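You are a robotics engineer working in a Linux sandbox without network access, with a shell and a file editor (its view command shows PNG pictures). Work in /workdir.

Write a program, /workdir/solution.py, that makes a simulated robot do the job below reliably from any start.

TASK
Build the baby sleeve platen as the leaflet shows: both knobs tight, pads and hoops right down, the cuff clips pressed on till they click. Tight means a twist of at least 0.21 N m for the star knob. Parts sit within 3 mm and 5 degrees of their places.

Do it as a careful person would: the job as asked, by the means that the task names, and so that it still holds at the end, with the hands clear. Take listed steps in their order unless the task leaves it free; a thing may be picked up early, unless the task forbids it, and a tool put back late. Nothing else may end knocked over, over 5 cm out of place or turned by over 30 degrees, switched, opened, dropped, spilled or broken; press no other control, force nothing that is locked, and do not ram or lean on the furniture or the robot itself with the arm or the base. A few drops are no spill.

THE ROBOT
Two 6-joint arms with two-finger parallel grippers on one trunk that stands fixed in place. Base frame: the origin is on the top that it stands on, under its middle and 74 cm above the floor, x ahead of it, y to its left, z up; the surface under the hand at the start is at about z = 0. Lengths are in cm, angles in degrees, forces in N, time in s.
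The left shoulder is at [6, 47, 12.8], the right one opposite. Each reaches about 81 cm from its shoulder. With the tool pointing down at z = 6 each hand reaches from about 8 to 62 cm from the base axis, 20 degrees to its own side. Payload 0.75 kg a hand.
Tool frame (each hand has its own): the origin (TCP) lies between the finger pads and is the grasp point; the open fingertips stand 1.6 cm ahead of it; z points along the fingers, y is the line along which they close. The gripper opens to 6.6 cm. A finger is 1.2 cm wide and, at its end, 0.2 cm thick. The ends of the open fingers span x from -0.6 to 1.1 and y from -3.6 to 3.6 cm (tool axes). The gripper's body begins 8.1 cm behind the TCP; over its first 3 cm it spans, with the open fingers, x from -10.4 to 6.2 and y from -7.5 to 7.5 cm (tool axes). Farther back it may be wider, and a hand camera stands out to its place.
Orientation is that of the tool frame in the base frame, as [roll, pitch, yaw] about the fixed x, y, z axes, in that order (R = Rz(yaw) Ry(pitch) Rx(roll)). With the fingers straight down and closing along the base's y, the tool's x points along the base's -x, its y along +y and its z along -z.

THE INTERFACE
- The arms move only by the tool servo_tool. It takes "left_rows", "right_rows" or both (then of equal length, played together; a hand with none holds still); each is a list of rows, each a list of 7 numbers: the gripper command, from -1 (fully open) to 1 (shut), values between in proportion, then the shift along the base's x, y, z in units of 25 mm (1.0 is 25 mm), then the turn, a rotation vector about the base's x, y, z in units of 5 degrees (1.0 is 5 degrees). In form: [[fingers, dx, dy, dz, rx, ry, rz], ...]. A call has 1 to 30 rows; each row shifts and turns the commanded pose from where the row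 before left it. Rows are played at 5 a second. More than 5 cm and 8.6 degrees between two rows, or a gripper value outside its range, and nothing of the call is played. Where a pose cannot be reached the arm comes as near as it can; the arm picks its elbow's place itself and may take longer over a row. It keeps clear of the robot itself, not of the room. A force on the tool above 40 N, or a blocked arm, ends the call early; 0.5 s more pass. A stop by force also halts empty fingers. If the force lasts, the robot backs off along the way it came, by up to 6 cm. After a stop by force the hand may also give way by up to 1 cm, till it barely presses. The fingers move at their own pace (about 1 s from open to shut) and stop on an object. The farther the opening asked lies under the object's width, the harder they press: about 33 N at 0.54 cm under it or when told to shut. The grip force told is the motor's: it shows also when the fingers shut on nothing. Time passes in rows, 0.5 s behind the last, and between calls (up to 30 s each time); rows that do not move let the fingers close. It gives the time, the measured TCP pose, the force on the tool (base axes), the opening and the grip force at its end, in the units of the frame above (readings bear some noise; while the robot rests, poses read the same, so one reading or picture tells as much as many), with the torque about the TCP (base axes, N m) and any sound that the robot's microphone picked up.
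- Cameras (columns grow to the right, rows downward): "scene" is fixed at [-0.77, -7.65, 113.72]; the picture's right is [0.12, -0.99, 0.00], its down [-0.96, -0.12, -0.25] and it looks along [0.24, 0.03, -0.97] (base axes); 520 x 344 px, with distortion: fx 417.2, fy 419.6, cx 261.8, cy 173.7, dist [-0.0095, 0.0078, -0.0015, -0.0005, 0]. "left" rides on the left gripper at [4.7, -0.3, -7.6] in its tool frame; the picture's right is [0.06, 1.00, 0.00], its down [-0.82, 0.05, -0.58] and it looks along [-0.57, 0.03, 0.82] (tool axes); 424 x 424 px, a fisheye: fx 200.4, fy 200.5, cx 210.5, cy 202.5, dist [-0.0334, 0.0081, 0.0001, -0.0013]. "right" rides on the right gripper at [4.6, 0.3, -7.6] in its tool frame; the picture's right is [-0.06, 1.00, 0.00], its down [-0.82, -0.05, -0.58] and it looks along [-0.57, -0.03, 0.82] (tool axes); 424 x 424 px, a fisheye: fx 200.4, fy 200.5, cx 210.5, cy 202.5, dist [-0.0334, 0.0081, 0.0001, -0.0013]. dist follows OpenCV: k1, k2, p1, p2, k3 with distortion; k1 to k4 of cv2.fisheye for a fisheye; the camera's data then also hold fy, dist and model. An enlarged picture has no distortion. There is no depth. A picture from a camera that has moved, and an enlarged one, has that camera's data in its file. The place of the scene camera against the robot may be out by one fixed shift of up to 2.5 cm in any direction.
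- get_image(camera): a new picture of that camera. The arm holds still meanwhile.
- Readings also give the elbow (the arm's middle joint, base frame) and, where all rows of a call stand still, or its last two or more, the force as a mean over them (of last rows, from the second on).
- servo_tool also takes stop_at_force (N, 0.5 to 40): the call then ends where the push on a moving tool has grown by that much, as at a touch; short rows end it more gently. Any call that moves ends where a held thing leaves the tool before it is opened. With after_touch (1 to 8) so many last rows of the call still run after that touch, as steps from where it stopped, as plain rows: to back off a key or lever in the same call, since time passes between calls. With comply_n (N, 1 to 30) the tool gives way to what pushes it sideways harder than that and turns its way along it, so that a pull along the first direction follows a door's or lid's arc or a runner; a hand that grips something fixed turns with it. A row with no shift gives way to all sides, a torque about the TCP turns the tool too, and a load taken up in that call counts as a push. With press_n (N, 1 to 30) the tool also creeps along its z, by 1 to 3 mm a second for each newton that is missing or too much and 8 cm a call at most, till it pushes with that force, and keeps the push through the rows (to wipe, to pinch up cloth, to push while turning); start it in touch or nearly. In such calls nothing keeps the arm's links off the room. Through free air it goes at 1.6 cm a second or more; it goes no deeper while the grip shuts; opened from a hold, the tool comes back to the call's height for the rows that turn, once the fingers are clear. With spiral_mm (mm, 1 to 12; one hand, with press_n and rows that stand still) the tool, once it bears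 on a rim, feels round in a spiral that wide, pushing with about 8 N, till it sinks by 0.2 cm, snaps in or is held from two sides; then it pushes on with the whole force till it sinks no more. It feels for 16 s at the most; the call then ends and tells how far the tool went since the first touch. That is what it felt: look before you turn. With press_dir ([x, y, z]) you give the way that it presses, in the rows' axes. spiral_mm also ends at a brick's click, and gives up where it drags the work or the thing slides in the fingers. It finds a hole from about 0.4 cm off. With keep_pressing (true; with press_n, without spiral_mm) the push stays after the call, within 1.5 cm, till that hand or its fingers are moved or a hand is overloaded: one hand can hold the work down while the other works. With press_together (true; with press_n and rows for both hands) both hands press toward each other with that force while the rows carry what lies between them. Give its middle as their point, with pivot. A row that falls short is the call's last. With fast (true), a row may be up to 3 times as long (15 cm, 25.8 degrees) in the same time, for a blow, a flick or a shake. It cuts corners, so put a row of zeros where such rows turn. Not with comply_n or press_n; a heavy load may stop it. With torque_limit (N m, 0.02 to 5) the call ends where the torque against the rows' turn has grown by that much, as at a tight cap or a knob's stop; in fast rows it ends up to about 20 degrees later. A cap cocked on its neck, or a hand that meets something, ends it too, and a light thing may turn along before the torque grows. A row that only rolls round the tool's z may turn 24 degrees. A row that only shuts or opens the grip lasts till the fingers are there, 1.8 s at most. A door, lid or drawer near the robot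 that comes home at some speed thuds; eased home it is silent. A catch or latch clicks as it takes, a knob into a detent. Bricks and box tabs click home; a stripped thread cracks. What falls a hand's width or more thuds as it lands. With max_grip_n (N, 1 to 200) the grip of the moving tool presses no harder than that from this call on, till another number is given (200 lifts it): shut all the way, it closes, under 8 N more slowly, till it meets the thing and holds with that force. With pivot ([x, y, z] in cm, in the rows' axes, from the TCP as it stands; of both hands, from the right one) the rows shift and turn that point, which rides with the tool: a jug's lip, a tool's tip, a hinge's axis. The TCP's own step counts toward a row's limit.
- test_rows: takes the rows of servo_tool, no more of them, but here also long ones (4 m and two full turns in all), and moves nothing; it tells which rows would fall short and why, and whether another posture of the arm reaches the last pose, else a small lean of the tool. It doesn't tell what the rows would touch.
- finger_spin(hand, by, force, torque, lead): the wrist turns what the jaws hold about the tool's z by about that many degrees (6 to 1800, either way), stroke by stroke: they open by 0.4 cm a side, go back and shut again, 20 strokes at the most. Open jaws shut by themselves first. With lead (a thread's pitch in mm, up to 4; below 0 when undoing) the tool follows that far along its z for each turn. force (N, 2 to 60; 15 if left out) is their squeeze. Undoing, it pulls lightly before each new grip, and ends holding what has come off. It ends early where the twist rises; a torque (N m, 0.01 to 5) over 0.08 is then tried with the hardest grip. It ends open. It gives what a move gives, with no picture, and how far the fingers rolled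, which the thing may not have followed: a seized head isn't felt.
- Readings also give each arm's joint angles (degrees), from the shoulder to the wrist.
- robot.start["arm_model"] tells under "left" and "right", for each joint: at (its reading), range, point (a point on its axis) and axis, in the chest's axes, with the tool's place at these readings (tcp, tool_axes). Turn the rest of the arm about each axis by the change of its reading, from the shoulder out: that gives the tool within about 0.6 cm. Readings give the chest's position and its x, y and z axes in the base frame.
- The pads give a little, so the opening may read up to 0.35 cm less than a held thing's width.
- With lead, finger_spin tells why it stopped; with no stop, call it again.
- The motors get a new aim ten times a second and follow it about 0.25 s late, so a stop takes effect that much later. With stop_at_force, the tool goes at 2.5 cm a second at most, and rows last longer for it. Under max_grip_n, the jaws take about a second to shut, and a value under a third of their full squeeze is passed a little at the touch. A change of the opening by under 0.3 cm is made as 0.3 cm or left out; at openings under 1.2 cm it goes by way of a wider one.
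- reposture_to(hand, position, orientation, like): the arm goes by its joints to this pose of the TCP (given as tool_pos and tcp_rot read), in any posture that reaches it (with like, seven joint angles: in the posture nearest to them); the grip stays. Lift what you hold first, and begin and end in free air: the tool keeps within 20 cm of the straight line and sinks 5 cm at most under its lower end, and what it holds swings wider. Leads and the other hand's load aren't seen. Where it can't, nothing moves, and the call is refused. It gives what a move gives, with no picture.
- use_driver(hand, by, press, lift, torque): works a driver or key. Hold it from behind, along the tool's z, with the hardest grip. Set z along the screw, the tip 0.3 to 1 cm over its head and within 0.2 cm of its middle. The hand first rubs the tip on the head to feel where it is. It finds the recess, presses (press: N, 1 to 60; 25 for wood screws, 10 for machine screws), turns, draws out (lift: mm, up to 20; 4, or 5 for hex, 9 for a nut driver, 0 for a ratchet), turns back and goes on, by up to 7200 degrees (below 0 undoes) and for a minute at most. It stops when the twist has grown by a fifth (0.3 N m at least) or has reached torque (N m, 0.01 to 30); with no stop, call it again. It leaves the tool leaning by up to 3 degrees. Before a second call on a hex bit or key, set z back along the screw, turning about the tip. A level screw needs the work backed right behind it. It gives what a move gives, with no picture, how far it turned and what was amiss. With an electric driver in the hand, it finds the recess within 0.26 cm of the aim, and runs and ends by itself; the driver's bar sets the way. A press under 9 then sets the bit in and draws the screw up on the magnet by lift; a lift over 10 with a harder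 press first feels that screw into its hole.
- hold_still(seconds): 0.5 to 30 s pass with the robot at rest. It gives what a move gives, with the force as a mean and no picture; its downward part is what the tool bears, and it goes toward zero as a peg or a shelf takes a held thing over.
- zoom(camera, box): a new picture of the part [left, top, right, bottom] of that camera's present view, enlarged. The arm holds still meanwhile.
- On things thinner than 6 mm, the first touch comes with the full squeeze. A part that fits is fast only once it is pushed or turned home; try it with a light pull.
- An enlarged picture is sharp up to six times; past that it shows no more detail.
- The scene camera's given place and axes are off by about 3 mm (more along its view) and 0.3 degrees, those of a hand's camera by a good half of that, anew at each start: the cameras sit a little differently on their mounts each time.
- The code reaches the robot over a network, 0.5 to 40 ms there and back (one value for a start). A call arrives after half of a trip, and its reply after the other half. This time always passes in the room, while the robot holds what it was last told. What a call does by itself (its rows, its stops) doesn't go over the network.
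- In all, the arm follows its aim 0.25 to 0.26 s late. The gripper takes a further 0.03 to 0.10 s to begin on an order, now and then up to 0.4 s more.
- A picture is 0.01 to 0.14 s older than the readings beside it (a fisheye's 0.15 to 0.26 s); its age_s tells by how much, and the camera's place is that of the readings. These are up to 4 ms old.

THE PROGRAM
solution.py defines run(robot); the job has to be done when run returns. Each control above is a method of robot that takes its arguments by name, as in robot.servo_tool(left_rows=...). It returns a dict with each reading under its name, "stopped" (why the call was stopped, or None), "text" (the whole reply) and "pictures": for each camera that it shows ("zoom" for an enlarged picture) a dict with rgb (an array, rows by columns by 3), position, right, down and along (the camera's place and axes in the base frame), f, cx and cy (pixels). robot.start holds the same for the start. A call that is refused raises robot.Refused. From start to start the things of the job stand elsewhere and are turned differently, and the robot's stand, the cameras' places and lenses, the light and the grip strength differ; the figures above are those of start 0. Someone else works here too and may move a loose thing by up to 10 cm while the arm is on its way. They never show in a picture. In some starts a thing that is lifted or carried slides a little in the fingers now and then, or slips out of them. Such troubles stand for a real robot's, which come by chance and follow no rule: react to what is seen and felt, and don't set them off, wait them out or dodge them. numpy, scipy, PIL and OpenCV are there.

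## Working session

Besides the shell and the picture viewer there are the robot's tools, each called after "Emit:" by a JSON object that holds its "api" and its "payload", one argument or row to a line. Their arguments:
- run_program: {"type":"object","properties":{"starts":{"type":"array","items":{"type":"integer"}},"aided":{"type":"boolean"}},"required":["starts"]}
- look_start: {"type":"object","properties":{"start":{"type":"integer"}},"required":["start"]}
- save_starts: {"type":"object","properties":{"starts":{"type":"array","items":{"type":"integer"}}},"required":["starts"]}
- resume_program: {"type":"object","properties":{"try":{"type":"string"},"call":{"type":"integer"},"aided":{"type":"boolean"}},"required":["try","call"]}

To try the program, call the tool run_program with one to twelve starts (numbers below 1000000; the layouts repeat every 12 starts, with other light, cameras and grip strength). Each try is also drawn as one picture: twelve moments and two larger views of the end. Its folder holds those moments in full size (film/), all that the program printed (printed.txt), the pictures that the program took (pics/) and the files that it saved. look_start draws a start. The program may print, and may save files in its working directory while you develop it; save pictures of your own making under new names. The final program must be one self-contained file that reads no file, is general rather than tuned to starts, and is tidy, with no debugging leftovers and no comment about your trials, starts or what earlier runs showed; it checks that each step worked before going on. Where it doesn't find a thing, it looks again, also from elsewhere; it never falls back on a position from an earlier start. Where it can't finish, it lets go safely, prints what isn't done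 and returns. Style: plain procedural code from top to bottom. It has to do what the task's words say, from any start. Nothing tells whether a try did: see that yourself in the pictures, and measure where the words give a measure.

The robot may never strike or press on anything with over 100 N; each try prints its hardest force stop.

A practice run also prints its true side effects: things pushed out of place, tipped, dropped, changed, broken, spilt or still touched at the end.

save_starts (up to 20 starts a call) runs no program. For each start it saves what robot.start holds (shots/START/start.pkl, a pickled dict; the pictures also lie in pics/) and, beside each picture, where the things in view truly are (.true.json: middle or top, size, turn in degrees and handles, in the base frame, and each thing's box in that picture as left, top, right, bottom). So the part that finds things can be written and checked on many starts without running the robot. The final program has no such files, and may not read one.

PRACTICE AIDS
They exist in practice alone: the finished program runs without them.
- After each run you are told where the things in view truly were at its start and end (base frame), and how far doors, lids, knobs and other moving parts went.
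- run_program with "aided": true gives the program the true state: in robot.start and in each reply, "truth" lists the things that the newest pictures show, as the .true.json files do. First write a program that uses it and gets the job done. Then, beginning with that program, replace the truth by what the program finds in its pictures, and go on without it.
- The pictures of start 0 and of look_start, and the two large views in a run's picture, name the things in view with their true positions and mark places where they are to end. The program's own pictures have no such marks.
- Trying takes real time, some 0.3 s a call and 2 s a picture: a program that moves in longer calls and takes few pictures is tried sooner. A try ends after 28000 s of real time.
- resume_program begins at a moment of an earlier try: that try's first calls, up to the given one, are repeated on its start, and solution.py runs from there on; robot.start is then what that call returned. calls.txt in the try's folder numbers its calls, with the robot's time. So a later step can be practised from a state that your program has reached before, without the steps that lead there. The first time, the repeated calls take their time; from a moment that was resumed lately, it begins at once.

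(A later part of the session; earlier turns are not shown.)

```bash
cd /workdir; cat src/60_plan*
```

```text
# ---------------------------------------------------------------- holds and seats

FINGERTIP = (0.36, 0, TIP)      # the middle between the fingertips, in the tool frame


def hold(width, point, yaw, pitch, cost=0.0, gape=2.0, lead=0.36, builds=True):
    """A way to take a part that is so wide: the tool's pose on it, with the fingertips' middle at the point.

    builds tells whether the part can be built in from this hold."""
    return dict(pose=pose(*point, yaw, pitch, 180) @ pose(-lead, 0, -TIP), width=width,
                gape=min(width + gape, OPEN), cost=cost, builds=builds)


def across(width, tip, places, ends=()):
    """Holds across a long part, with the fingertips so high: at places along it, and near its ends to move it."""
    return [hold(width, (x, 0, tip + 0.5 * np.sin(np.radians(abs(pitch)))), yaw, pitch, 0.7 * k + (pitch / 17) ** 2,
                 1.6, builds=x in places and abs(pitch) <= 30)
            for k, x in enumerate(places + ends) for yaw in (0, 180) for pitch in (0, 15, -15, 30, -30, 42, -42)]


def spare(holds, T, cost=0.0):
    """The steeper ones of these holds, moved by T on the part, and with a further cost."""
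    return [dict(way, pose=T @ way['pose'], cost=way['cost'] + cost) for way in holds if way['pose'][2, 2] < -0.9]


def clip_holds():
    """By the ends of the tab when it stands; and, to move it, by the ends of its body or tab at any slant."""
    holds = [hold(2.46, (0, 0, 1.8), yaw, pitch, abs(pitch) / 8) for yaw in (0, 180) for pitch in (0, 15, -15)]
    slants = list(itertools.product((0, 180), (45, -45, 52, -52, 38, -38, 90, -90, 70, -70, 110, -110, 0, 20, -20)))
    holds += [hold(5.2, apply(pose(0, 0, 0.8, yaw, pitch), (0, 0, -0.3)), yaw, pitch, 1.0, builds=False) for yaw, pitch in slants]
    for yaw, pitch in slants:
        sine = np.sin(np.radians(pitch))
        if 30 < abs(pitch) <= 90:
            holds.append(hold(2.46, apply(pose(yaw=yaw), (-0.3 * sine, 0, 1.8 + 0.75 * sine ** 2)), yaw, pitch, 3.0, builds=False))
    return holds


def knob_holds():
    """From above; and at a steep slant, to stand it up when it has fallen over."""
    holds = [hold(2.8, (0, 0, 1.0), yaw, pitch, (pitch / 20) ** 2, lead=0, builds=pitch == 0)
             for yaw in range(0, 360, 72) for pitch in (0, 20, -20, 40, -40)]
    for yaw, pitch, way in itertools.product(range(0, 360, 24), (32, 48, 82, 128, 136), (1, -1)):
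        if pitch < 90 or yaw % 72 == 0:
            tip = apply(pose(0, 0, 1.5, yaw, pitch), (0, 0, -0.1 if pitch > 90 else -0.6))
            holds.append(hold(2.8, tip, yaw + 90 - 90 * way, way * pitch, 6.0, builds=False))
    return holds


def riser_holds():
    """As it stands, and as it lies when it has fallen over."""
    return across(2.8, 1.0, (2.0, -1.0), (4.5, -4.5)) + spare(across(3.0, 1.7, (), (0.0, 4.0, -4.0)), inv(ON_SIDE))


def leaning_holds(kind, places, high=None):
    """For a flat part that leans on something: by its upper edge, and across it with the fingertips so high."""
    *_, half, _, thickness = SHAPES[kind]['boxes'][0]
    edge = [dict(way, gape=thickness + 2.6) for way in across(thickness, 2 * half - 0.8, (), places)]
    holds = [way for side in (1, -1) for way in spare(edge, inv(pose(0, side * thickness / 2, half, roll=side * 90)))]
    return holds + (spare(across(2 * half, high, (), places), pose(), 10) if high else [])


HOLDS = dict(riser=riser_holds(), clip=clip_holds(), knob=knob_holds(),
             bed=across(4.0, 0.6, (-1.0, -4.0), (0.3, -5.0)) + leaning_holds('bed', (-1.0, -4.5, 2.5)),
             bar=across(2.4, 0.25, (0.0,), (4.0, -4.0)) + leaning_holds('bar', (0.0, 4.0, -4.0), 0.6),
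             pad=across(3.0, 0.48, (0.0,), (4.5, -4.5)) + leaning_holds('pad', (0.0, 4.5, -4.5)),
             hoop=across(5.8, 0.3, (0.0,), (4.5, -4.5)) + leaning_holds('hoop', (0.0, 4.5, -4.5), 0.8))


def pushes(x, top, gape):
    """Ways to press a built-in part down with the fingertips so far apart."""
    return [dict(hold(0, (x, 0, top), yaw, pitch, (pitch / 15) ** 2), gape=gape)
            for yaw in range(0, 360, 180 if gape else 45) for pitch in (0, 15, -15, 30, -30)]


FASTENINGS = dict(riser=pushes(5, RISER, 0), bed=pushes(8.4, BED, 0), bar=pushes(0, BAR, 0), pad=pushes(0, 0.9, 1.2),
                  hoop=pushes(0, 1.3, 4.9), **{kind: [way for way in HOLDS[kind] if way['builds']] for kind in ('knob', 'clip')})


def rakes(kind, top, x, half):
    """Ways to draw a part along with the open fingertips behind a long side: straight, or round its far corner.

    The fingers turn the part when they are offset from its middle.  A rake has the tool's poses
    when it touches the part, at several slants, the run-up to them, and the arc of its pull."""
    ways, low = [], max(top - 1.1, 0.35)
    for inward, along in itertools.product((1, -1), (0, 1.8, 3.2, -1.8, -3.2)):
        side = pose(x, -inward * half, 0, inward * 90)
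        hull = apply(inv(side), SHAPES[kind]['hull'])
        pivot = apply(side, (hull[:, 0].max(), hull[:, 1].min() if along > 0 else hull[:, 1].max(), 0))
        touches = [side @ pose(-(top - low) * np.tan(np.radians(slant + 14)), along, low, pitch=slant)
                   @ pose(yaw=flip, roll=180) @ pose(0.13 if flip else -0.86, 0, -TIP)
                   for slant in (0, 15, 30, 42, 48) for flip in (0, 180)]
        ways.append(dict(touches=np.array(touches), direction=side[:3, 0], run_up=0.8, gape=OPEN, pivot=pivot,
                         radius=apply(inv(side), pivot)[1] - along if along else np.inf))
    return ways


def tows():
    """The same for the base, which is too heavy to rake: the fingers grip a pin, and the base trails behind it."""
    ways = []
    for (x, y, _), course in itertools.product(PINS, range(0, 360, 30)):
        direction = turn([0, 0, course])[:, 0]
        radius = (TRAIL ** 2 + x ** 2 + y ** 2) / np.cross((x, y, 0), direction)[2]
        touches = [pose(x, y, 3.7, yaw, pitch, 180) @ pose(-0.36) for yaw in range(0, 360, 30) for pitch in (0, 20, -20, 40, -40)]
        ways.append(dict(touches=np.array(touches), direction=direction, run_up=0.0, gape=2.6, width=0.55,
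                         pivot=(x, y, 0) + radius * np.cross(UP, direction), radius=radius))
    return ways


def drags(width, tip, ends):
    """The same for a part that is gripped too near an end to be lifted: it slides straight along."""
    holds = across(width, tip, ends)
    return [dict(holds[0], touches=np.array([way['pose'] for way in holds]), direction=turn([0, 0, course])[:, 0],
                 run_up=0.0, radius=np.inf) for course in range(0, 360, 45)]


def raked(way, length):
    """A part's motion, in its own frame, when the fingers draw it so far."""
    if way['radius'] == np.inf:
        return pose(*way['direction'] * length)
    return pose(*way['pivot'], np.degrees(length / way['radius'])) @ pose(*-way['pivot'])


TRAIL = 7.5             # how far from its middle the base rubs on the table, on the whole
RAKES = dict(base=tows(), knob=[], clip=[],
             riser=rakes('riser', RISER, 0, 1.4) + drags(2.8, 1.0, (8, -8)),
             bed=rakes('bed', RIM, -2.5, 2.0) + drags(4.0, 0.6, (1.8, -10.5)),
             bar=rakes('bar', BAR, 0, 1.2), pad=rakes('pad', 0.9, 0, 1.5), hoop=rakes('hoop', 1.3, 0, 2.9))


def seat_rule(seats, on, entry, keys, stages, slack=0.5, lead=0.0):
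    """Where a kind goes (poses on the base) and what guides it there.

    Its guides take it at the keys (x, y on the part); it first meets them entry cm above
    its seat, lead cm along its length.  It is lowered to each of the stages (heights) in
    turn, and may then be slack cm too high."""
    return dict(seats=seats, on=on, entry=entry, keys=np.c_[keys, np.zeros(len(keys))], stages=stages, slack=slack, lead=(lead, 0, 0))


BED_X, DECK = STUD_X - BED_HOLE, PLATE + RISER
RULES = dict(
    riser=seat_rule([pose(STUD_X - 8, y, PLATE) for y in ROWS], 'base', STUD_TOP - PLATE, [(8, 0), (1.7, 0)], (4.5, 3.1, 0), lead=8),
    bed=seat_rule([pose(BED_X, y, DECK) for y in ROWS], 'base', STUD_TOP - DECK, [(BED_HOLE, 0), (5.3, 0)], (1.5, 0), lead=BED_HOLE),
    bar=seat_rule([pose(STUD_X, 0, DECK + BED, 90)], 'base', STUD_TOP - DECK - BED, [(ROW_Y, 0), (-ROW_Y, 0)], (1.2, 0)),
    knob=seat_rule([pose(STUD_X, y, DECK + BED + BAR) for y in ROWS], 'base', STUD_TOP - DECK - BED - BAR, [(0, 0)], (0.55,), 0.3),
    pad=seat_rule([pose(BED_X + POCKET_X, y, DECK + FLOOR) for y in ROWS], 'bed', RIM - FLOOR, [(6, 0), (-6, 0)], (0.05,), 0.35),
    hoop=seat_rule([pose(BED_X + POCKET_X, y, DECK + BED) for y in ROWS], 'bed', RIM - BED + 0.3, [(7, 0), (-7, 0)], (0,)),
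    clip=seat_rule([pose(BED_X + PEG_X, y, DECK + BED) for y in ROWS], 'bed', RIM - BED, [(0, 1.8), (0, -1.8)], (0.4,)))
ORDER = list(RULES)
OVER = 8.0              # height of the hand over its work when it travels


def loose(kind):
    return [part for part in resting() if part['kind'] == kind and part['seat'] is None]


def built(kind):
    return [part for part in parts if part['kind'] == kind and part['seat'] is not None]


def finished(part):
    """Whether a built-in part is home, or has been tried often enough."""
    return part['home'] or part['tries'] >= 3


def free_seats(kind):
    return [seat for seat in RULES[kind]['seats'] if all(size(gap(seat, part['seat'])[:3]) > 2 for part in built(kind))]


def support_of(kind, seat, among=parts):
    supports = [part for part in among if part['kind'] == RULES[kind]['on'] and in_platen(part)]
    return min(supports, key=lambda part: 0 if part['seat'] is None else abs(part['seat'][1, 3] - seat[1, 3]))


def platen(site, steps):
    """The platen as it will stand at the site when so many kinds of part are built in."""
    return [dict(kind='base', pose=site, seat=None)] + [dict(kind=kind, pose=site @ seat, seat=seat)
                                                        for kind in ORDER[:steps] for seat in RULES[kind]['seats']]


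# ---------------------------------------------------------------- planning

setbacks = {}           # extra costs of the holds that have failed, by kind, hand and hold


def pose_costs(hand, poses, opening, solids, touched=NO_SOLIDS):
    """How awkward each tool pose is, with the way down to it; infinite where it can't be taken.

    Only the fingertips may come near the table and the touched solids."""
    q, over, balls = solve(hand, poses), solve(hand, pose(z=OVER) @ poses), gripper_balls(opening)
    free = np.minimum(leeway(hand, q), leeway(hand, over))
    lowest = (poses[:, 2, :3] @ balls[balls[:, 3] == 0, :3].T).min(1) + poses[:, 2, 3]
    good = (free > 0.4) & (poses[:, 2, 2] < -0.55) & (lowest > 0.08)
    costs = np.full(len(poses), np.inf)
    if good.any():
        room = np.min([clearance(hand, q[good], solids, balls, table=False), clearance(hand, over[good], solids, balls) - 1,
                       clearance(hand, q[good], touched, balls[balls[:, 3] > 0.2])], 0)
        stretch = np.linalg.norm(poses[good, :3, 3] - arms[hand]['shoulder'], axis=1)
        costs[good] = np.where(room > 0.2, 3 * ramp(room, 1.5, 0) + 4 * ramp(free[good], 8, 0) ** 2 + stretch / 25, np.inf)
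    return costs


def hold_costs(kind, poses, solids, touched=NO_SOLIDS, building=False):
    """Costs of holding a part at each of the poses: an array by pose, hand and hold."""
    poses = np.reshape(poses, (-1, 4, 4))
    costs = np.full((len(poses), 2, len(HOLDS[kind])), np.inf)
    for (i, hand), (k, way) in itertools.product(enumerate(HANDS), enumerate(HOLDS[kind])):
        if len(poses) and (way['builds'] or not building):
            costs[:, i, k] = (pose_costs(hand, poses @ way['pose'], way['gape'], solids, touched)
                              + way['cost'] * (1 if building else 0.3) + setbacks.get((kind, hand, k), 0))
    return costs


def fixed_solids(*but):
    return np.concatenate([solids_of(resting(*but)), trunk_solids()])


def taking_costs(part):
    """Costs of taking a loose part where it lies: an array by hand and hold.  A camera under the hand sees it badly."""
    beneath = list(filter(in_platen, resting())) if perched(part) else []
    camera_side = np.array([(part['pose'] @ way['pose'])[2, 0] for way in HOLDS[part['kind']]])
    return hold_costs(part['kind'], part['pose'], fixed_solids(part, *beneath), solids_of(beneath))[0] + 3 * ramp(camera_side, -0.45, -0.75)


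def seat_costs(part, seat, site):
    """Costs of building a part in at a seat: an array by the seat's equal poses, hand and hold."""
    kind = part['kind']
    standing = platen(site, ORDER.index(kind))
    support = support_of(kind, seat, standing)
    others = [other_part for other_part in standing if other_part is not support] + built(kind)
    solids = np.concatenate([solids_of(others), solids_of([the('leaflet')] if the('leaflet')['pose'] is not None else []), trunk_solids()])
    return hold_costs(kind, alike(kind, raised(site @ seat, RULES[kind]['stages'][-1])), solids, solids_of([support]), building=True)


def building_costs(part, site):
    """Costs of building a part in at the best of its free seats: an array by hand and hold."""
    return np.min([seat_costs(part, seat, site).min(0) for seat in free_seats(part['kind'])], 0)


def hulls_at(kind, poses):
    return np.einsum('...hi,pi->...ph', poses[..., :3, :3], SHAPES[kind]['hull']) + poses[..., None, :3, 3]


def footprint(site):
    """The room over the table that the finished platen takes, and that the base passes on its way there."""
    return np.array([placed(block(-16.5, 10.75, -7.7, 7.7, -1, 8), site), placed(block(-10.75, 10.75, -7.5, 7.5, -1, 8), the('base')['pose'])])


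def landings(kind, T):
    """The poses in which a part that is taken at T can be let go: upright, as it lay, or on an edge from which it falls upright."""
    if kind in ('knob', 'clip'):
        return [pose(), *(alike(kind, SHAPES[kind]['rests'][1]) if lean(T) > 45 else ())]
    if abs(T[2, 1]) < (0.7 if kind == 'riser' else 0.55):
        return [pose()]
    side, half = np.sign(T[2, 1]), SHAPES[kind]['boxes'][0, 3]
    tipped = pose(0, -side * half, roll=side * (36 if kind == 'riser' else 52)) @ pose(0, side * half)
    return [tipped] if kind == 'riser' else [tipped, pose()]


def free_places(part, site):
    """A spread of poses at which a part can be put down, away from other parts and the platen's site."""
    kind, shape = part['kind'], SHAPES[part['kind']]
    solids = np.concatenate([fixed_solids(part), placed(footprint(site), pose(), 1.5)])
    spots = lattice((15, 51, -48, 48, 0, 0), 3)
    rests = landings(kind, part['pose'])
    turns = np.array([pose(yaw=yaw) @ rest @ pose(*-middle(kind) * (1, 1, 0))
                      for rest in rests for yaw in range(0, 360 // (shape['symmetry'] if len(rests) == 1 else 1), 30)])
    poses = np.array([pose(*spot) for spot in spots])[:, None] @ turns
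    room = np.array([np.minimum(distances(hull, solids), inside_sides(hull) - 2).min(-1) for hull in hulls_at(kind, poses)])
    liking = room.clip(max=5) - np.abs(spots[:, :1] - 32) / 30
    chosen = []
    for x, y in itertools.product((21, 33, 45), range(-42, 43, 12)):
        near = np.nonzero((np.abs(spots[:, :2] - (x, y)) <= 6).all(1))[0]
        chosen += [poses[near[s], t] for t, s in enumerate(liking[near].argmax(0)) if room[near[s], t] > 1.2]
    return np.reshape(chosen, (-1, 4, 4))


def cheapest(plans):
    return min(plans, key=lambda plan: plan['cost'], default=dict(cost=np.inf))


def best_carry(part, total, targets, final):
    """The cheapest of the carries, whose costs are given by target, hand and hold."""
    k, i, j = np.unravel_index(total.argmin(), total.shape)
    return dict(cost=total.min(), part=part, hand=HANDS[i], hold=j, target=targets[k], final=final)


def plan_direct(part, seat, site):
    """The carry that takes a part straight to a seat."""
    return best_carry(part, taking_costs(part) + seat_costs(part, seat, site), alike(part['kind'], seat), True)


def plan_staged(part, site):
    """The carry to a place on the table from which the part gets to a seat best."""
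    kind, places, taking = part['kind'], free_places(part, site), taking_costs(part)
    if not len(places) or taking.min() == np.inf:
        return dict(cost=np.inf)
    there = hold_costs(kind, places, np.concatenate([fixed_solids(part), solids_of(platen(site, ORDER.index(kind) + 1))]))
    onward = building_costs(part, site)
    for _ in range(3):
        from_place = np.minimum((there + onward).min((1, 2)) + 8, 100)
        by_place = there + from_place[:, None, None]
        onward = np.minimum(onward, by_place.min(0))
    return best_carry(part, taking + by_place, places, False)


def plan_rake(part, judge, solids):
    """The best way to draw a part along the table past the solids; judge gives the costs of an array of its poses."""
    kind, T, lengths, plans = part['kind'], part['pose'], np.array([1.5, 2.5, 3.5, 4.5, 6, 7.5, 9, 11, 13]), []
    ends = np.reshape([T @ raked(way, length) for way in RAKES[kind] for length in lengths], (-1, 4, 4))
    verdicts = judge(ends).reshape(-1, len(lengths))
    for (way, ends, verdict), hand in itertools.product(zip(RAKES[kind], ends.reshape(-1, len(lengths), 4, 4), verdicts), HANDS):
        starts = T @ pose(*-way['run_up'] * way['direction']) @ way['touches']
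        first = pose_costs(hand, starts, way['gape'], solids, solids_of([part])) + 4 * (1 + starts[:, 2, 2])
        if first.min() == np.inf or verdict.min() == np.inf:
            continue
        hulls = hulls_at(kind, np.array([T, *ends]))
        room, to_trunk = distances(hulls, solids).min(-1), distances(hulls, trunk_solids()).min(-1)
        grazing = ramp(np.minimum.accumulate(room[1:]), min(0.6, room[0] - 0.4), -1.0)
        clear = (grazing < 1) & (np.minimum.accumulate(to_trunk[1:]) > min(0.6, to_trunk[0] - 0.4))
        last = pose_costs(hand, (ends[:, None] @ way['touches']).reshape(-1, 4, 4), way['gape'], solids).reshape(len(ends), -1)
        outcome = np.where(clear, verdict + 2 * ramp(room[1:], 2.5, 0.5) + 8 * grazing + lengths / 6, np.inf)
        total = first + 0.3 * np.maximum.accumulate(last) + outcome[:, None] + (way['radius'] != np.inf)
        k, j = np.unravel_index(total.argmin(), total.shape)
        plans.append(dict(cost=total.min() + setbacks.get((kind, hand, 'rake'), 0), part=part, hand=hand, hold='rake', rake=way,
                          touch=way['touches'][j], length=lengths[k], target=ends[k]))
    return cheapest(plans)


def plan_fetch(part, site):
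    """A move that gets a loose part out of the way, or to where it can be built in from."""
    kind, solids = part['kind'], fixed_solids(part)
    plan = plan_staged(part, site)
    if plan['cost'] < np.inf:
        return plan

    def within_reach(poses):
        gain = poses[:, 0, 3] - part['pose'][0, 3]
        return np.minimum(hold_costs(kind, poses, solids).min((1, 2)), np.where(gain > 1, 40 - gain, np.inf))

    def ready(poses):
        clear = distances(hulls_at(kind, poses), footprint(site)).min(-1) > 1.2
        return np.where(clear, (hold_costs(kind, poses, solids) + building_costs(part, site)).min((1, 2)), np.inf)
    return plan_rake(part, within_reach if taking_costs(part).min() == np.inf else ready, solids)


def site_costs(sites):
    """For each of an array of poses of the base, the cost of the seat that is hardest to reach, and of beds near the trunk."""
    costs = []
    for kind in ORDER:
        for seat in RULES[kind]['seats']:
            goals = sites[:, None] @ np.array(alike(kind, seat))
            costs.append(hold_costs(kind, goals, trunk_solids(), building=True).reshape(len(sites), -1).min(1))
    room = distances(hulls_at('bed', sites[:, None] @ np.array(RULES['bed']['seats'])), trunk_solids()).min((1, 2))
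    return np.max(costs, 0) + np.where(room > 1.0, 4 * ramp(room, 2.5, 1.0), np.inf)


def plan_site():
    """The move that the base needs for all its seats to be within reach, or None."""
    base = the('base')
    present = site_costs(base['pose'][None])[0]
    print('  site', round(present, 1))  # dev
    if present < 7.5:
        return None

    def judge(sites):
        gain = sites[:, 0, 3] - base['pose'][0, 3]
        return np.minimum(2 * site_costs(sites), np.where(gain > 1, 60 - gain, np.inf))
    plan = plan_rake(base, judge, trunk_solids())
    return plan if plan['cost'] < 2 * present + 5 else None


def in_the_way(part, site):
    """Whether a loose part lies where the platen will be, or would be hard to take beside it."""
    kind, base = part['kind'], the('base')
    room = distances(hulls_at(kind, part['pose']), footprint(site)).min()
    if room > 8:
        return False
    solids = np.concatenate([fixed_solids(part, base), solids_of([dict(base, pose=site)])])
    alone, beside = (hold_costs(kind, part['pose'], np.concatenate([solids, more])).min()
                     for more in (NO_SOLIDS, solids_of(platen(site, ORDER.index(kind) + 1))))
    return beside > alone + 4 or (room < 0.8 and (kind != 'riser' or site is not base['pose']))


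def preparations():
    """Moves to make while the base is bare: clear its site, draw it there, and fetch what can't be gripped."""
    siting = plan_site()
    site = the('base')['pose'] if siting is None else siting['target']
    everything = [part for kind in ORDER for part in loose(kind)]
    yield from (plan_fetch(part, site) for part in everything if in_the_way(part, site))
    if siting:
        yield siting
    yield from (plan_fetch(part, site) for part in everything if taking_costs(part).min() == np.inf)


def plan_fastening(part):
    """The best way to press or screw a built-in part home."""
    kind = part['kind']
    beneath = [p for p in resting() if in_platen(p) and (p['seat'] is None or abs(p['seat'][1, 3] - part['seat'][1, 3]) < 6)]
    return cheapest(dict(cost=pose_costs(hand, (part['pose'] @ way['pose'])[None], way['gape'], fixed_solids(*beneath), solids_of(beneath))[0]
                         + way['cost'] + setbacks.get((kind, hand, ('fasten', k)), 0), part=part, hand=hand, hold=('fasten', k), way=way)
                    for hand in HANDS for k, way in enumerate(FASTENINGS[kind]))


def plan_move(kind):
    """The next move, when it is the turn of this kind."""
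    site = the('base')['pose']
    for part in (part for some in ORDER for part in loose(some) if perched(part)):
        plan = cheapest(plan_direct(part, seat, site) for seat in free_seats(kind) if part['kind'] == kind)
        plan = plan if plan['cost'] < np.inf else plan_fetch(part, site)
        if plan['cost'] < np.inf:
            return plan
    for part in built(kind):
        if not finished(part):
            return plan_fastening(part)
    for plan in () if built('riser') else preparations():
        if plan['cost'] < np.inf and plan['part']['moves'] < 6:
            return plan
    plans = [plan_direct(part, seat, site) for part in loose(kind) for seat in free_seats(kind)]
    costs = np.minimum([plan['cost'] for plan in plans], 50)
    print('  plan', kind, costs.round(1))  # dev
    if costs.min(initial=50) < 50:
        return plans[np.argmin(costs + 0.9 * costs[::-1] * (len(costs) == 4))]
    return cheapest(plan_fetch(part, site) for part in loose(kind))
```

```bash
cd /workdir; cat src/70_act*
```

```text
# ---------------------------------------------------------------- taking and putting down

def key_points(part, T):
    return apply(T, np.vstack([middle(part['kind']), RULES[part['kind']]['keys']]))


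def holding(hand):
    load = arms[hand]['load']
    return load is not None and abs(now[hand + '_grip_width'] - load['width']) < 0.6


def check_load(hand, pics):
    kind = arms[hand]['load']['kind']
    if not holding(hand):
        raise Trouble('the %s slipped out of the fingers' % kind)
    if not measure_load(hand, pics):
        raise Trouble("can't make out the %s in the fingers" % kind)


def load_points(hand):
    part = arms[hand]['load']
    return key_points(part, tool(hand) @ part['grip'])


def rise(robot, hand, height):
    """Lift the tool straight up; where it can't go so, by the shoulder alone."""
    goal = raised(tool(hand), height)
    if leeway(hand, solve(hand, goal)) > -2:
        stopped = shift(robot, hand, goal)
    else:
        angle = np.degrees(height / size((goal[:3, 3] - arms[hand]['shoulder'])[:2]))
        stopped = drive(robot, hand, [joints(hand) - [0, angle, 0, 0, 0, 0]], 2.0)
    if stopped:
        raise Trouble(stopped)


def close_in(robot, hand, part, S, opening):
    """Bring the fingers down to the pose S on a part, looking on the way.  Gives the part's pose as seen."""
    kind = part['kind']
    set_fingers(robot, hand, opening)
    travel(robot, hand, solve(hand, raised(part['pose'] @ S, OVER)))
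    top = apply(part['pose'], SHAPES[kind]['hull'])[:, 2].max()
    hover = top + 1.2 - apply(part['pose'] @ S, FINGERTIP)[2]
    for stage in range(3):
        view = look(robot, hand, [apply(part['pose'], middle(kind))])
        seen = measure(hand, view, part, afresh=stage == 0)
        if seen is None and not in_platen(part):
            seen = find_again(view, part)
        elif seen is None and (view['platen'] is None or kind == 'base'):
            raise Displaced('the platen is not where it was')
        elif seen is None:
            part.update(dict(tries=part['tries'] + 1) if part['fast'] else dict(seat=None, pose=None))
        if seen is None:
            raise Trouble('the %s is not where it was' % kind)
        if stage == 0:
            steer(robot, hand, raised(seen @ S, hover), FINGERTIP, 0.15)
        elif stage == 1:
            steer(robot, hand, seen @ S, FINGERTIP, 0.08, stop_at_force=20)
    print('  closed in', gap(seen @ S, tool(hand)).round(2))  # dev
    if size(gap(seen @ S, tool(hand))[:3]) > 0.55:
        raise Trouble("the hand can't get to the %s" % kind)
    return seen


def rake(robot, hand, plan):
    """Draw a part along the table.  It has to be looked for afterwards."""
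    part, way, touch = plan['part'], plan['rake'], plan['touch']
    behind = pose(*-way['run_up'] * way['direction']) @ touch
    seen = close_in(robot, hand, part, behind, way['gape'])
    part['pose'] = None
    if not way['run_up'] and abs(set_fingers(robot, hand, 0) - way['width']) > 0.3:
        raise Trouble('the fingers missed the %s' % part['kind'])
    for length in [*np.linspace(0, plan['length'], int(plan['length']) + 2), plan['length']]:
        station, drag = seen @ raked(way, length), np.multiply(now[hand + '_wrist_force'], (1, 1, 0))
        if size(drag) > 25 or drive(robot, hand, [solve(hand, station @ touch)], 0.6, force=-drag):
            raise Trouble("the %s won't slide" % part['kind'])
        print('  raked', gap(station @ touch, tool(hand)).round(2), now[hand + '_wrist_force'], now[hand + '_grip_width'])  # dev
    if way['run_up']:
        shift(robot, hand, station @ behind)
    else:
        drive(robot, hand, [joints(hand)])
        set_fingers(robot, hand, way['gape'])
    rise(robot, hand, OVER)


def grasp(robot, hand, part, way, seen):
    """Shut the fingers on a part that is seen between them.  They centre it and square it up."""
    x, _, z, _, pitch, _ = gap(np.eye(4), inv(tool(hand)) @ seen @ way['pose'])
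    grip = pose(x, 0, z, pitch=pitch) @ inv(way['pose'])
    part.update({'grip': grip, 'gripped': grip, 'first grip': grip, 'width': way['width']})
    width = set_fingers(robot, hand, 0)
    print('  width', width, now[hand + '_finger_force'])  # dev
    if abs(width - way['width']) > 0.5:
        raise Trouble('the fingers missed the %s' % part['kind'])


def pick(robot, hand, part, way):
    """Take a loose part by this hold, and lift it."""
    grasp(robot, hand, part, way, close_in(robot, hand, part, way['pose'], way['gape']))
    if part['kind'] == 'riser' and part['source'] is not None and abs(now[hand + '_grip_width'] + 0.03 - way['width']) > 0.11:
        part['pose'] = rolled_over(part, part['pose']) if way['width'] < RISER else part['pose'] @ inv(ON_SIDE)
        raise Trouble('the riser lies another way round')
    arms[hand]['load'], part['source'] = part, part['pose'][:3, 3]
    rise(robot, hand, OVER)
    check_load(hand, photograph(robot, hand, load_points(hand)))


def let_go(robot, hand):
    """Open the fingers a little, and lift them clear; if one is under the part, draw them out first."""
    set_fingers(robot, hand, now[hand + '_grip_width'] + 1.0)
    arms[hand]['load'] = None
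    if abs(tool(hand)[2, 1]) > 0.5:
        shift(robot, hand, tool(hand) @ pose(z=-3), 0.6)
    rise(robot, hand, 5)
    set_fingers(robot, hand, OPEN)


def lower(robot, hand, goal, limit=7.0, step=0.9, wobble=0.0):
    """Take the tool down to the goal in short steps, or till it bears on something."""
    for _ in range(int(gap(goal, tool(hand))[2] / step) + 4):
        left = gap(goal, tool(hand))[2]
        if left < 0.08:
            break
        stopped = shift(robot, hand, raised(goal, max(left - step, -0.05)), 0.05 if wobble else 0.5, touch=3.5, wobble=wobble, rest=0)
        print('    lower', gap(goal, tool(hand)).round(2), now[hand + '_wrist_force'], stopped)  # dev
        if stopped or push(hand) > limit:
            break


def press(robot, hand, force):
    """Push straight down with the fingertips from where they bear, and ease off again.  Tells whether something clicked."""
    clicked = False
    for share in (0.35, 0.55, 0.7, 0.85, 1, 1):
        if share > 0.6 or force > 15:
            drive(robot, hand, [joints(hand)], 0.2, force=(0, 0, -share * force), rest=2)
            print('    press', tool(hand)[:3, 3].round(2), end='')  # dev
            show(hand)  # dev
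            if clicked:
                break
            clicked = 'snap' in now['text'] or 'click' in now['text']
    drive(robot, hand, [joints(hand)], 0.2, force=(0, 0, -0.5), rest=2)
    return clicked or 'snap' in now['text']


def put_down(robot, hand, place):
    """Set what the hand holds down on the table.  A part that has tipped in the fingers tips back as it meets the top."""
    part = arms[hand]['load']
    travel(robot, hand, solve(hand, raised(place @ inv(part['first grip']), OVER)))
    view = look(robot, hand, load_points(hand))
    if not holding(hand):
        raise Trouble('the %s slipped out of the fingers' % part['kind'])
    level = measure_load(hand, view['pics']) and size(gap(part['grip'], part['first grip'])[3:]) < 8
    goal = view['left_over'] @ place @ inv(part['grip' if level else 'first grip'])
    steer(robot, hand, raised(goal, 1.0), within=0.3)
    lower(robot, hand, raised(goal, -0.6), 8, 0.4)
    part['pose'] = place if place is part['pose'] else laid(part['kind'], place)
    let_go(robot, hand)


# ---------------------------------------------------------------- building in

FINE = (0.3, 0.15, 0.08, 0.05)
GRAZE = 0.2             # edges that pass so near to something are taken to be hidden
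PRESSES = dict(hoop=12, clip=30)        # N; the other parts get 6
TWIST = 0.36            # N m as read, with the wrist's own friction in it
LEAST_TWIST = 0.31      # will do where the fingers keep slipping on the knob
NUDGES = ((0, 0), (0, 0), (0.18, 0), (-0.18, 0), (0, 0.18), (0, -0.18))      # where to try when a part won't go on


def guides(kind, T):
    return apply(raised(T, RULES[kind]['entry']), RULES[kind]['keys'])


def best_view(hand, kind, seat, near, tried):
    """The tool pose beside near, and away from the tried ones, from which the camera tells most about the seat's guides."""
    support = support_of(kind, seat)
    shape, T, solids = SHAPES[support['kind']], seat_pose(kind, seat), placed(solids_of(resting(support)), pose(), GRAZE)
    poses = np.array([pose(*turn([0, 0, heading(T)]) @ step) @ near for step in lattice((-6, 6, -6, 6, 0, 3), 3)])
    q = solve(hand, poses)
    poses = poses[(leeway(hand, q) > 1) & (clearance(hand, q, obstacles(hand), tool_balls(hand)) > 1.5)]
    costs = []
    for P in poses:
        pic = dict(arms[hand]['lens'])
        stamp(hand, [pic], P)
        blockers = np.concatenate([pic['robot'], solids, load_solids(hand, P), placed(shape['solids'], support['pose'], -0.03)])
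        _, points, uv, normal = seen_edges(pic, shape, support['pose'], blockers)
        variance = 0
        for guide in guides(kind, T):
            rows = edge_rows(pic, points, uv, normal, guide)[1]
            variance += np.trace(np.linalg.inv(np.linalg.inv(spread(0.3, 0.3, 0.2, 0.5, 0.5, 1.5)) + rows.T @ rows / 3)[:2, :2])
        repeats = sum(size(gap(P, before)[:3]) < 2 for before in tried)
        costs.append(variance / len(RULES[kind]['keys']) + (0.007 * size(gap(near, P)[:3])) ** 2 + 0.01 * repeats)
    print('  view', len(poses) and (gap(near, poses[np.argmin(costs)])[:2].round(1), np.sqrt(min(costs)).round(2)))  # dev
    return poses[np.argmin(costs)] if costs else near


def fit_seat(hand, pics, some, known, expected, doubt, reaches):
    """A seat's pose as these parts of the platen show it in the pictures, and its covariance; as expected if they don't."""
    blockers = np.concatenate([placed(solids_of(resting(*some)), expected @ inv(known), GRAZE), load_solids(hand, tool(hand))])
    bodies = bodies_of(some, known) if len(some) > 1 else [(group_of(some, known), np.zeros((6, 6)))]
    seen, found, share, count, _ = fit_bodies(pics, bodies, expected, doubt, blockers, reaches)
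    record('support', hand, pics, [(group_of(some, known), seen)], blockers)  # dev
    print('  support', len(some), gap(expected, seen).round(2), round(share, 2), count, np.sqrt(np.diag(found)).round(2))  # dev
    return (seen, found) if share > 0.5 and count > 25 else (expected, doubt)


def seat_in_view(hand, view, kind, seat, *but):
    """A seat's pose in a view that shows the platen, and its covariance: by the whole platen, then by the seat's guides."""
    known = seat_pose(kind, seat)
    seen, doubt = fit_seat(hand, view['pics'], list(filter(in_platen, resting(*but))), known, view['platen'] @ known,
                           spread(0.2, 0.2, 0.15, 0.5, 0.5, 0.8), FINE[:3])
    play = spread(0.06, 0.15 if RULES[kind]['on'] == 'bed' else 0.06, 0.04, 0.2, 0.2, 0.5, axes=seen)
    return fit_seat(hand, view['pics'], [support_of(kind, seat)], known, seen, doubt + play, FINE if RULES[kind]['on'] == 'bed' else FINE[1:])


def sight_seat(robot, hand, kind, seat, tried):
    """Look at a seat from where it shows best.  Gives its pose as seen, and the covariance."""
    part = arms[hand]['load']
    for _ in range(3):
        known = seat_pose(kind, seat)
        tried.append(best_view(hand, kind, seat, raised(known, RULES[kind]['entry'] + 3.5) @ inv(part['grip']), tried))
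        travel(robot, hand, solve(hand, tried[-1]))
        view = look(robot, hand, [*guides(kind, known), *load_points(hand)])
        check_load(hand, view['pics'])
        if view['platen'] is not None:
            return seat_in_view(hand, view, kind, seat)
    raise Displaced("can't make out the seat of the %s" % kind)


def sight_again(robot, hand, seat, seen, doubt):
    """Look at the held part and its seat once more, after a short move.  Gives the seat's pose and covariance."""
    part = arms[hand]['load']
    kind = part['kind']
    pics = photograph(robot, hand, [*guides(kind, seen), *load_points(hand)])
    check_load(hand, pics)
    doubt = doubt + spread(0.04, 0.04, 0.04, 0.1, 0.1, 0.1)
    return fit_seat(hand, pics, [support_of(kind, seat)], seat_pose(kind, seat), seen, doubt, FINE[1:])


def misfit(kind, state):
    """How far a part's keys lie beside their guides at most, and how high the highest is, given its pose on the seat."""
    keys = RULES[kind]['keys']
    off = apply(state, keys) - keys
    print('  state', off.round(2).tolist(), gap(np.eye(4), state)[3:].round(1))  # dev
    return np.linalg.norm(off[:, :2], axis=1).max(), off[:, 2].max()


def on_guides(kind, state):
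    """Whether a part with this pose on its seat has been taken by its guides."""
    beside, above = misfit(kind, state)
    return beside < 0.4 and above < 0.6 * RULES[kind]['entry'] + 0.6 * (kind in ('knob', 'clip'))


def slide_on(robot, hand, seat):
    """Lower the held part onto its guides."""
    part = arms[hand]['load']
    kind = part['kind']
    rule, tried = RULES[kind], []
    for nudge in NUDGES:
        seen, doubt = sight_seat(robot, hand, kind, seat, tried)
        steer(robot, hand, raised(seen, rule['entry'] + 1.3) @ inv(part['grip']), within=0.3)
        seen, doubt = sight_again(robot, hand, seat, seen, 2 * doubt)
        aim, lead = seen @ pose(*nudge), apply(part['grip'], rule['lead'])
        steer(robot, hand, raised(aim, rule['entry'] + 0.3) @ inv(part['grip']), lead, 0.1)
        drive(robot, hand, [trimmed(hand, raised(aim, rule['entry'] - 0.22) @ inv(part['grip']), lead)], 0.005, touch=3.5, wobble=0.22)
        print('    entered', (apply(tool(hand), lead) - apply(raised(aim, rule['entry']), rule['lead'])).round(2), now[hand + '_wrist_force'])  # dev
        unsettle(0.1)
        for height in rule['stages']:
            lower(robot, hand, raised(aim, height) @ inv(part['grip']), wobble=0.16)
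            seen, doubt = sight_again(robot, hand, seat, seen, doubt)
            beside, above = misfit(kind, inv(seen) @ tool(hand) @ part['grip'])
            if beside > 0.45 or above > height + rule['slack']:
                break
        else:
            return
        rise(robot, hand, rule['entry'] + 2 - min(above, rule['entry']))
    raise Trouble("the %s won't go onto its seat" % kind)


def both_sides(hand, T):
    """Joints for two looks at a thing at T, from either side of where the hand is."""
    for side in (1, -1):
        steps = side * np.array([(0, 5, 0), (3, 4, 0), (-3, 4, 0), (0, 3, 0), (4, 0, 0), (0, 0, 0)])
        q = solve(hand, np.array([pose(*T[:3, :3] @ step) @ tool(hand) for step in steps]))
        good = (leeway(hand, q) > 1) & (clearance(hand, q, obstacles(hand), tool_balls(hand)) > 1.5)
        yield q[np.r_[good[:-1], True].argmax()]


def inspect(robot, hand, part):
    """Look at a built-in part from two sides.  Tells whether it is right down; if it is off its guides, it counts as loose."""
    kind, seat, pics = part['kind'], part['seat'], []
    for q in list(both_sides(hand, part['pose'])):
        travel(robot, hand, q)
        view = look(robot, hand, key_points(part, part['pose']))
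        if view['platen'] is not None:
            onto_seat = inv(seat_in_view(hand, view, kind, seat, part)[0])
            pics += [carried_over(pic, onto_seat) for pic in view['pics']]
    if not pics:
        raise Displaced('the platen is not where it was')
    known = seat_pose(kind, seat)
    state, share = fit_part(pics, kind, inv(known) @ part['pose'], spread(0.3, 0.3, 0.4, 3, 3, 10), solids_of(resting(part), inv(known)))
    record('inspect', hand, pics, [([(kind, pose())], state)], solids_of(resting(part), inv(known)))  # dev
    if share < 0.5:
        return False
    beside, above = misfit(kind, state)
    if not part['fast'] and not on_guides(kind, state):
        part.update(seat=None, pose=known @ state)
    elif kind == 'knob':
        part['seat'] = seat @ pose(yaw=heading(state))
    return beside < 0.25 and above < 0.18


def free_roll(hand):
    """The least and the greatest roll of the wrist that the tool can go to from where it is."""
    q = np.tile(joints(hand), (57, 1))
    q[:, 5] = np.linspace(-168, 168, len(q))
    solids = np.concatenate([solids_of([p for p in resting() if p['seat'] is None and p['kind'] != 'base']), trunk_solids()])
    blocked = q[clearance(hand, q, solids, gripper_balls(4.0)) < 1, 5] - joints(hand)[5]
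    return (max(joints(hand)[5] + blocked[blocked < 0].max(initial=-999) + 6, -168),
            min(joints(hand)[5] + blocked[blocked > 0].min(initial=999) - 6, 168))


def stroke(robot, hand, greatest):
    """Turn the gripped knob till the wrist has this roll.  Tells whether it began to bind on the way."""
    stopped = roll(robot, hand, max(greatest - joints(hand)[5], 0), 5, torque_limit=0.16)
    print('  stroke', joints(hand)[5].round(), tool(hand)[:3, 3].round(2), now[hand + '_wrist_force'], now[hand + '_ft_torque'], bool(stopped))  # dev
    if stopped and 'torque' not in stopped:
        raise Displaced(stopped)
    return bool(stopped)


def tighten(robot, hand):
    """Turn a knob that binds on in small steps.  Gives the greatest twist that it has borne."""
    twists, most = [0, 0], 0
    while len(twists) < 26 and most < TWIST:
        if roll(robot, hand, 0.9, 1, rest=2):
            raise Displaced(now['stopped'])
        twists.append(now[hand + '_ft_torque'][2])
        most = max(most, np.mean(twists[-3:]))
    print('  twists', twists, round(most, 3))  # dev
    return most


def regrip(robot, hand, part, least):
    """Let go of the knob, turn the wrist back towards this roll, and grip the knob anew."""
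    way, knob = HOLDS['knob'][0], tool(hand) @ part['grip']
    set_fingers(robot, hand, 4.2)
    if roll(robot, hand, -72 * ((joints(hand)[5] - least - 20) // 72), 15):
        raise Displaced(now['stopped'])
    knob = min(alike('knob', knob), key=lambda S: size(gap(S @ way['pose'], tool(hand))[3:]))
    pics = photograph(robot, hand, [apply(knob, middle('knob'))])
    seen, share = fit_part(pics, 'knob', knob, spread(0.3, 0.3, 0.1, 1, 1, 10), NO_SOLIDS)
    record('knob', hand, pics, [([('knob', pose())], seen)])  # dev
    print('  knob', gap(knob, seen).round(2), round(share, 2), seen[:3, 3].round(2))  # dev
    truths(robot, hand, 'knob')  # dev
    if share < 0.5:
        raise Trouble("can't make out the knob on its stud")
    steer(robot, hand, pose(*seen[:3, 3], heading(seen)) @ way['pose'], within=0.1)
    grasp(robot, hand, part, way, seen)


def screw_down(robot, hand, part):
    """Turn a knob that is gripped on its stud down, stroke by stroke, and then tight with a new grip."""
    binds = False
    wanted = TWIST
    for _ in range(24):
        least, greatest = free_roll(hand)
        drive(robot, hand, [joints(hand)], 0.2, force=(0, 0, -8), rest=0)
        twist = tighten(robot, hand) if binds else 0
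        binds = twist > 0.16 if binds else stroke(robot, hand, greatest)
        drive(robot, hand, [joints(hand)], 0.2, force=(0, 0, -0.5))
        unsettle(0.15)
        if twist >= wanted:
            return
        if twist:
            wanted = max(wanted - 0.02, LEAST_TWIST)
        regrip(robot, hand, part, least)
    raise Trouble("the knob won't get tight")


def drive_home(robot, hand, part):
    """Screw or press home a built-in part that the fingers hold or bear on; then let go, and look at it."""
    kind = part['kind']
    part['tries'] += 1
    unsettle(0.15)
    if kind == 'knob':
        screw_down(robot, hand, part)
        part['fast'] = True
    else:
        part['fast'] |= press(robot, hand, PRESSES.get(kind, 6)) and kind == 'clip'
    let_go(robot, hand)
    part['home'] = inspect(robot, hand, part) and (part['fast'] or kind != 'clip')
    truths(robot, hand, part['kind'])  # dev


def build_in(robot, hand, seat):
    """Put the held part on its seat, and drive it home."""
    part = arms[hand]['load']
    slide_on(robot, hand, seat)
    part.update(seat=seat, pose=seat_pose(part['kind'], seat), sway=0.0, home=False, tries=0)
    arms[hand]['load'] = None
    checkpoint(part['kind'] + ' on', hand=hand)  # dev
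    drive_home(robot, hand, part)


def fasten(robot, hand, part, way):
    """Go to a built-in part that isn't home yet, and drive it home."""
    if way['width']:
        grasp(robot, hand, part, way, close_in(robot, hand, part, way['pose'], way['gape']))
    else:
        seen = close_in(robot, hand, part, pose(z=0.4) @ way['pose'], way['gape'])
        lower(robot, hand, raised(seen @ way['pose'], -0.2), step=0.3)
    drive_home(robot, hand, part)
```

```bash
cd /workdir; cat src/80_job*; cat dev/hook.py; cat dev/t49.py; cat ev.sh
```

```text
# ---------------------------------------------------------------- the job

KIT = dict(base=1, leaflet=1, bed=2, hoop=2, riser=2, bar=1, pad=2, knob=2, clip=2)
PATIENCE = 30           # so many steps may go wrong before the job is given up
STEPS = 70              # and so many may be taken in all


def set_up(robot):
    now.update(robot.start)
    parts[:] = [dict(kind=kind, pose=None, seat=None, sway=0.0, fast=False, home=False, tries=0, moves=0, source=None)
                for kind, count in KIT.items() for _ in range(count)]
    scene.update(eye=np.array(now['pictures']['scene']['position']), lift=None, sides=[-53.0, 53.0])
    gains.clear()
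    setbacks.clear()
    missed.clear()
    forget_errors()
    for hand in HANDS:
        set_up_arm(hand)
    find_sides(balanced(now['pictures']['scene'], white_gains(now['pictures']['scene']['rgb'])))


def carry_out(robot, plan):
    hand, part = plan['hand'], plan['part']
    print('PLAN', part['kind'], hand, plan['hold'], plan.get('final'), plan.get('target', pose())[:3, 3].round(1), round(plan['cost'], 1), 't', now['t'])  # dev
    make_ready(robot, hand)
    arms[hand]['busy'] = True
    part['moves'] += 1
    if 'rake' in plan:
        rake(robot, hand, plan)
    elif 'way' in plan:
        fasten(robot, hand, part, plan['way'])
    else:
        pick(robot, hand, part, HOLDS[part['kind']][plan['hold']])
        checkpoint(part['kind'] + ' held', hand=hand, target=plan['target'])  # dev
        if plan['final']:
            build_in(robot, hand, plan['target'])
        else:
            put_down(robot, hand, plan['target'])
    arms[hand]['busy'] = False


def draw_back(robot):
    """Lift a hand whose step went wrong off the work.  It keeps a loose part that it still holds."""
    for hand in HANDS:
        part = arms[hand]['load']
        if part is not None and not holding(hand):
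            part.update(pose=None, seat=None)
        if arms[hand]['busy'] and (part is None or part['pose'] is None or in_platen(part)):
            let_go(robot, hand)
        elif arms[hand]['busy']:
            rise(robot, hand, max(OVER - apply(tool(hand) @ part['grip'], SHAPES[part['kind']]['hull'])[:, 2].min(), 2))
        arms[hand]['busy'] = False


def empty_hands(robot):
    """Put down what the hands hold: where it is easiest, or else where it came from."""
    for hand in HANDS:
        part = arms[hand]['load']
        if part is not None:
            arms[hand]['busy'] = True
            places = [part['pose'], *free_places(part, the('base')['pose'])]
            poses = np.array(places) @ inv(part['first grip'])
            costs = pose_costs(hand, poses, round(part['width'] + 1, 1), fixed_solids(part))
            costs[0] += 20 * perched(part)
            put_down(robot, hand, places[np.argmin(costs + np.linalg.norm(poses[:, :3, 3] - tool(hand)[:3, 3], axis=1) / 8)])
            arms[hand]['busy'] = False


def next_kind():
    return next((kind for kind in ORDER if free_seats(kind) or not all(map(finished, built(kind)))), None)


def take_stock(robot, lacking):
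    """Look for parts if more than lacking are missing, or one that is needed now; then empty the hands."""
    kind = next_kind()
    if len(missing()) > lacking or (free_seats(kind) and not loose(kind)) or the('base')['pose'] is None:
        search(robot)
    if the('base')['pose'] is None:
        raise Trouble("can't find the base")
    for hand in HANDS:
        if not arms[hand]['calibrated']:
            make_ready(robot, hand)
    empty_hands(robot)


def doubt_perch(part):
    """A part on the platen that the fingers failed to get may have been mistaken: it has to be looked for anew."""
    if part['pose'] is not None and not carried(part) and not in_platen(part) and perched(part):
        missed.setdefault(part['kind'], []).append(part['pose'])
        part['pose'] = None


def work(robot):
    """Take step after step.  After one that went wrong, look again and plan anew."""
    troubles, lacking, displaced = 0, 0, False
    for _ in range(STEPS):
        plan, kind = None, next_kind()
        if kind is None or troubles >= PATIENCE:
            return
        try:
            checkpoint(kind)  # dev
            draw_back(robot)
            if displaced:
                displaced = False
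                for hand in HANDS:
                    park(robot, hand)
                move_platen(None)
            take_stock(robot, lacking)
            lacking = len(missing())
            plan = plan_move(kind)
            if plan['cost'] == np.inf:
                raise Trouble("can't find a way to go on with the %s" % kind)
            carry_out(robot, plan)
        except (Trouble, robot.Refused) as trouble:
            print('Trying again:', trouble)
            truths(robot, '', plan['part']['kind'] if plan and 'part' in plan else '')  # dev
            displaced = isinstance(trouble, Displaced)
            troubles += 1 if plan is None or plan['cost'] < np.inf else 5
            if plan and plan['cost'] < np.inf:
                key = plan['part']['kind'], plan['hand'], plan['hold']
                setbacks[key] = 2 * setbacks.get(key, 0) + 1
                doubt_perch(plan['part'])


def stand_clear(robot):
    """Put down what is still held, and draw both arms in."""
    for step in (draw_back, empty_hands, draw_back, *[functools.partial(park, hand=hand) for hand in HANDS]):
        try:
            step(robot)
        except (Trouble, robot.Refused) as trouble:
            print('While clearing the hands:', trouble)


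def run(robot):
    set_up(robot)
    work(robot)
    stand_clear(robot)
    for kind in ORDER:
        left = len(RULES[kind]['seats']) - sum(part['home'] for part in built(kind))
        if left:
            print('Not done: %d of the %ss, not built in or not seen to be home' % (left, kind))


# ---- dev hooks
import pickle, time
np.set_printoptions(suppress=True, precision=2, linewidth=200)
LOG = []
SAVE_PICS = True


def draw_fit(p, fits, blockers=(), sc=1.5, reach=.1):
    im = cv2.resize(p['rgb'][:, :, ::-1], None, fx=sc, fy=sc, interpolation=cv2.INTER_CUBIC)
    solids = np.concatenate([p['robot'], np.reshape(blockers, (-1, 6, 4))] + [placed(SHAPES[k]['solids'], T @ S, -.03) for shapes, T in fits for k, S in shapes])
    for shapes, T in fits:
        for k, S in shapes:
            i, pt, uv, n = seen_edges(p, SHAPES[k], T @ S, solids)
            i, f, n, s, ok = match_edges(p, SHAPES[k], T @ S, solids, reach)
            good = ok & (np.linalg.norm(f - uv, axis=1) < np.hypot(.8, .035 * s))
            for u, g in zip(uv, good):
                cv2.circle(im, (int(((u[0] + .5) * sc - .5) * 16), int(((u[1] + .5) * sc - .5) * 16)), 12, (0, 255, 255) if g else (255, 0, 255), -1, cv2.LINE_AA, 4)
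    return im


def record(what, hand, pics, fits, blockers=(), **kw):
    n = len(LOG)
    LOG.append(dict(what=what, hand=hand, fits=fits, blockers=blockers, t=now['t'], truth=now.get('truth'), **kw,
                    pics=[{k: v for k, v in p.items() if k != 'img'} for p in pics] if SAVE_PICS else None))
    print('    [rec %d t=%.0f cpu=%.0f]' % (n, now['t'], time.process_time()))


def save():
    pickle.dump(dict(marks=MARKS, log=LOG, gains=gains, arms=arms, belief=belief, parts=parts), open('log.pkl', 'wb'))


import copy, base64, zlib
CALLS = [0]
MARKS = []
STOP_AFTER, STOP_AT = 9999, None


class Stop(Exception):
    pass


class Counted:
    def __init__(self, robot):
        self.robot, self.start, self.Refused = robot, robot.start, robot.Refused

    def __getattr__(self, name):
        def call(**kw):
            CALLS[0] += 1
            return getattr(self.robot, name)(**kw)
        return call


def checkpoint(name, **extra):
    A = {h: dict(a, lens={k: (v.shape if k == 'rgb' else v) for k, v in a['lens'].items()}) for h, a in arms.items()}
    MARKS.append((name, CALLS[0], pickle.dumps(dict(arms=A, belief=belief, parts=parts, gains=gains, scene=scene, extra=extra, calls=CALLS[0],
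                                                    now={k: v for k, v in now.items() if k != 'pictures'}))))
    print('  MARK', len(MARKS) - 1, name, 'call', CALLS[0])
    if len(MARKS) > STOP_AFTER or name == STOP_AT:
        raise Stop()


def restore(robot):
    D = pickle.loads(zlib.decompress(base64.b64decode(STATE)))
    now.update(D['now']); now.update(robot.start)
    for a in D['arms'].values():
        a['lens']['rgb'] = np.zeros(a['lens']['rgb'], np.uint8)
    arms.update(D['arms']); belief.update(D['belief']); parts[:] = D['parts']; gains.update(D['gains']); scene.update(D['scene'])
    CALLS[0] = D['calls']
    if len(belief['doubt']) == 26: belief['doubt'] = np.pad(belief['doubt'], (0, 3)); unsettle(.5)
    for p in parts: p.setdefault('home', True); p.setdefault('sway', 0.0); p.setdefault('tries', 0); p.setdefault('fast', False); p.setdefault('source', None); p.setdefault('moves', 0)
    for a in arms.values(): a.setdefault('busy', False)
    return D['extra']


def show(*hands):
    print('   NOW', [l for l in now['text'].split('\n') if not l.startswith(('left_', 'right_', 'chest', 't:'))], *[(now[h + '_wrist_force'], now[h + '_ft_torque'], now[h + '_grip_width']) for h in hands])


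def truths(robot, cam, kind=''):
    T = now.get('truth')
    for t in ((T['things'] if isinstance(T, dict) else T) if T else []):
        if kind in t['name'].split()[-1]:
            print('   TRUE', t['name'], t['centre'], t['yaw'], t['tilt'], t['foot_top_z'])


def remarks(hand):
    lines = [l for l in now['text'].split('\n') if l.strip() and not l.startswith(('left_', 'right_', 'chest', 't:', 'left joints allow', 'right joints allow', 'stops so far'))]
    if lines:
        print('   REMARK', hand, joints(hand).round(), (arms[hand]['aim'] - joints(hand)).round(1), ' | '.join(lines)[:400])
import time
exec(open('/workdir/dev/v.py').read().split("if __name__")[0])
D=pickle.load(open('/workdir/dev/v49.pkl','rb'));gains.update(D['gains'])
M=pickle.loads(D['mark']);parts[:]=M['parts'];belief.update(M['belief']);arms.update(M['arms']);scene.update(M['scene']);now.update(M['now'])
views=[]
for e in D['views']:
    for p in e['pics']: p['img']=(p['rgb']*gains[e['hand']]).astype(np.float32)
    views.append(dict(pics=e['pics'],platen=e['fits'][0][1]@inv(the('base')['pose'])))
#!/bin/bash
# ev.sh run : events of runs
for d in runs/$1*/; do echo "== $d"; grep -n -e PLAN -e Trying -e Traceback -e Error -e 'Not done' -e REMARK ${A:+-e "$A"} $d/out.txt | grep -v -e 'heard: snap' -e 'torque against' | sed -e 's/  */ /g' -e 's/\[ /[/g' -e 's/(the readings.*//' -e 's/PLAN //' -e 's/ True .* t / t/' -e 's/ False / >/' -e 's/ None / /' -e 's/hand out of reach, approached as far as the arm can//' -e 's/left/L/; s/right/R/' | cut -c1-${W:-130} | awk '/REMARK/{if(++n>2)next} !/REMARK/{n=0} {printf "%s; ", $0} /Trying|REMARK/{printf "\n"}'; echo; done
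```

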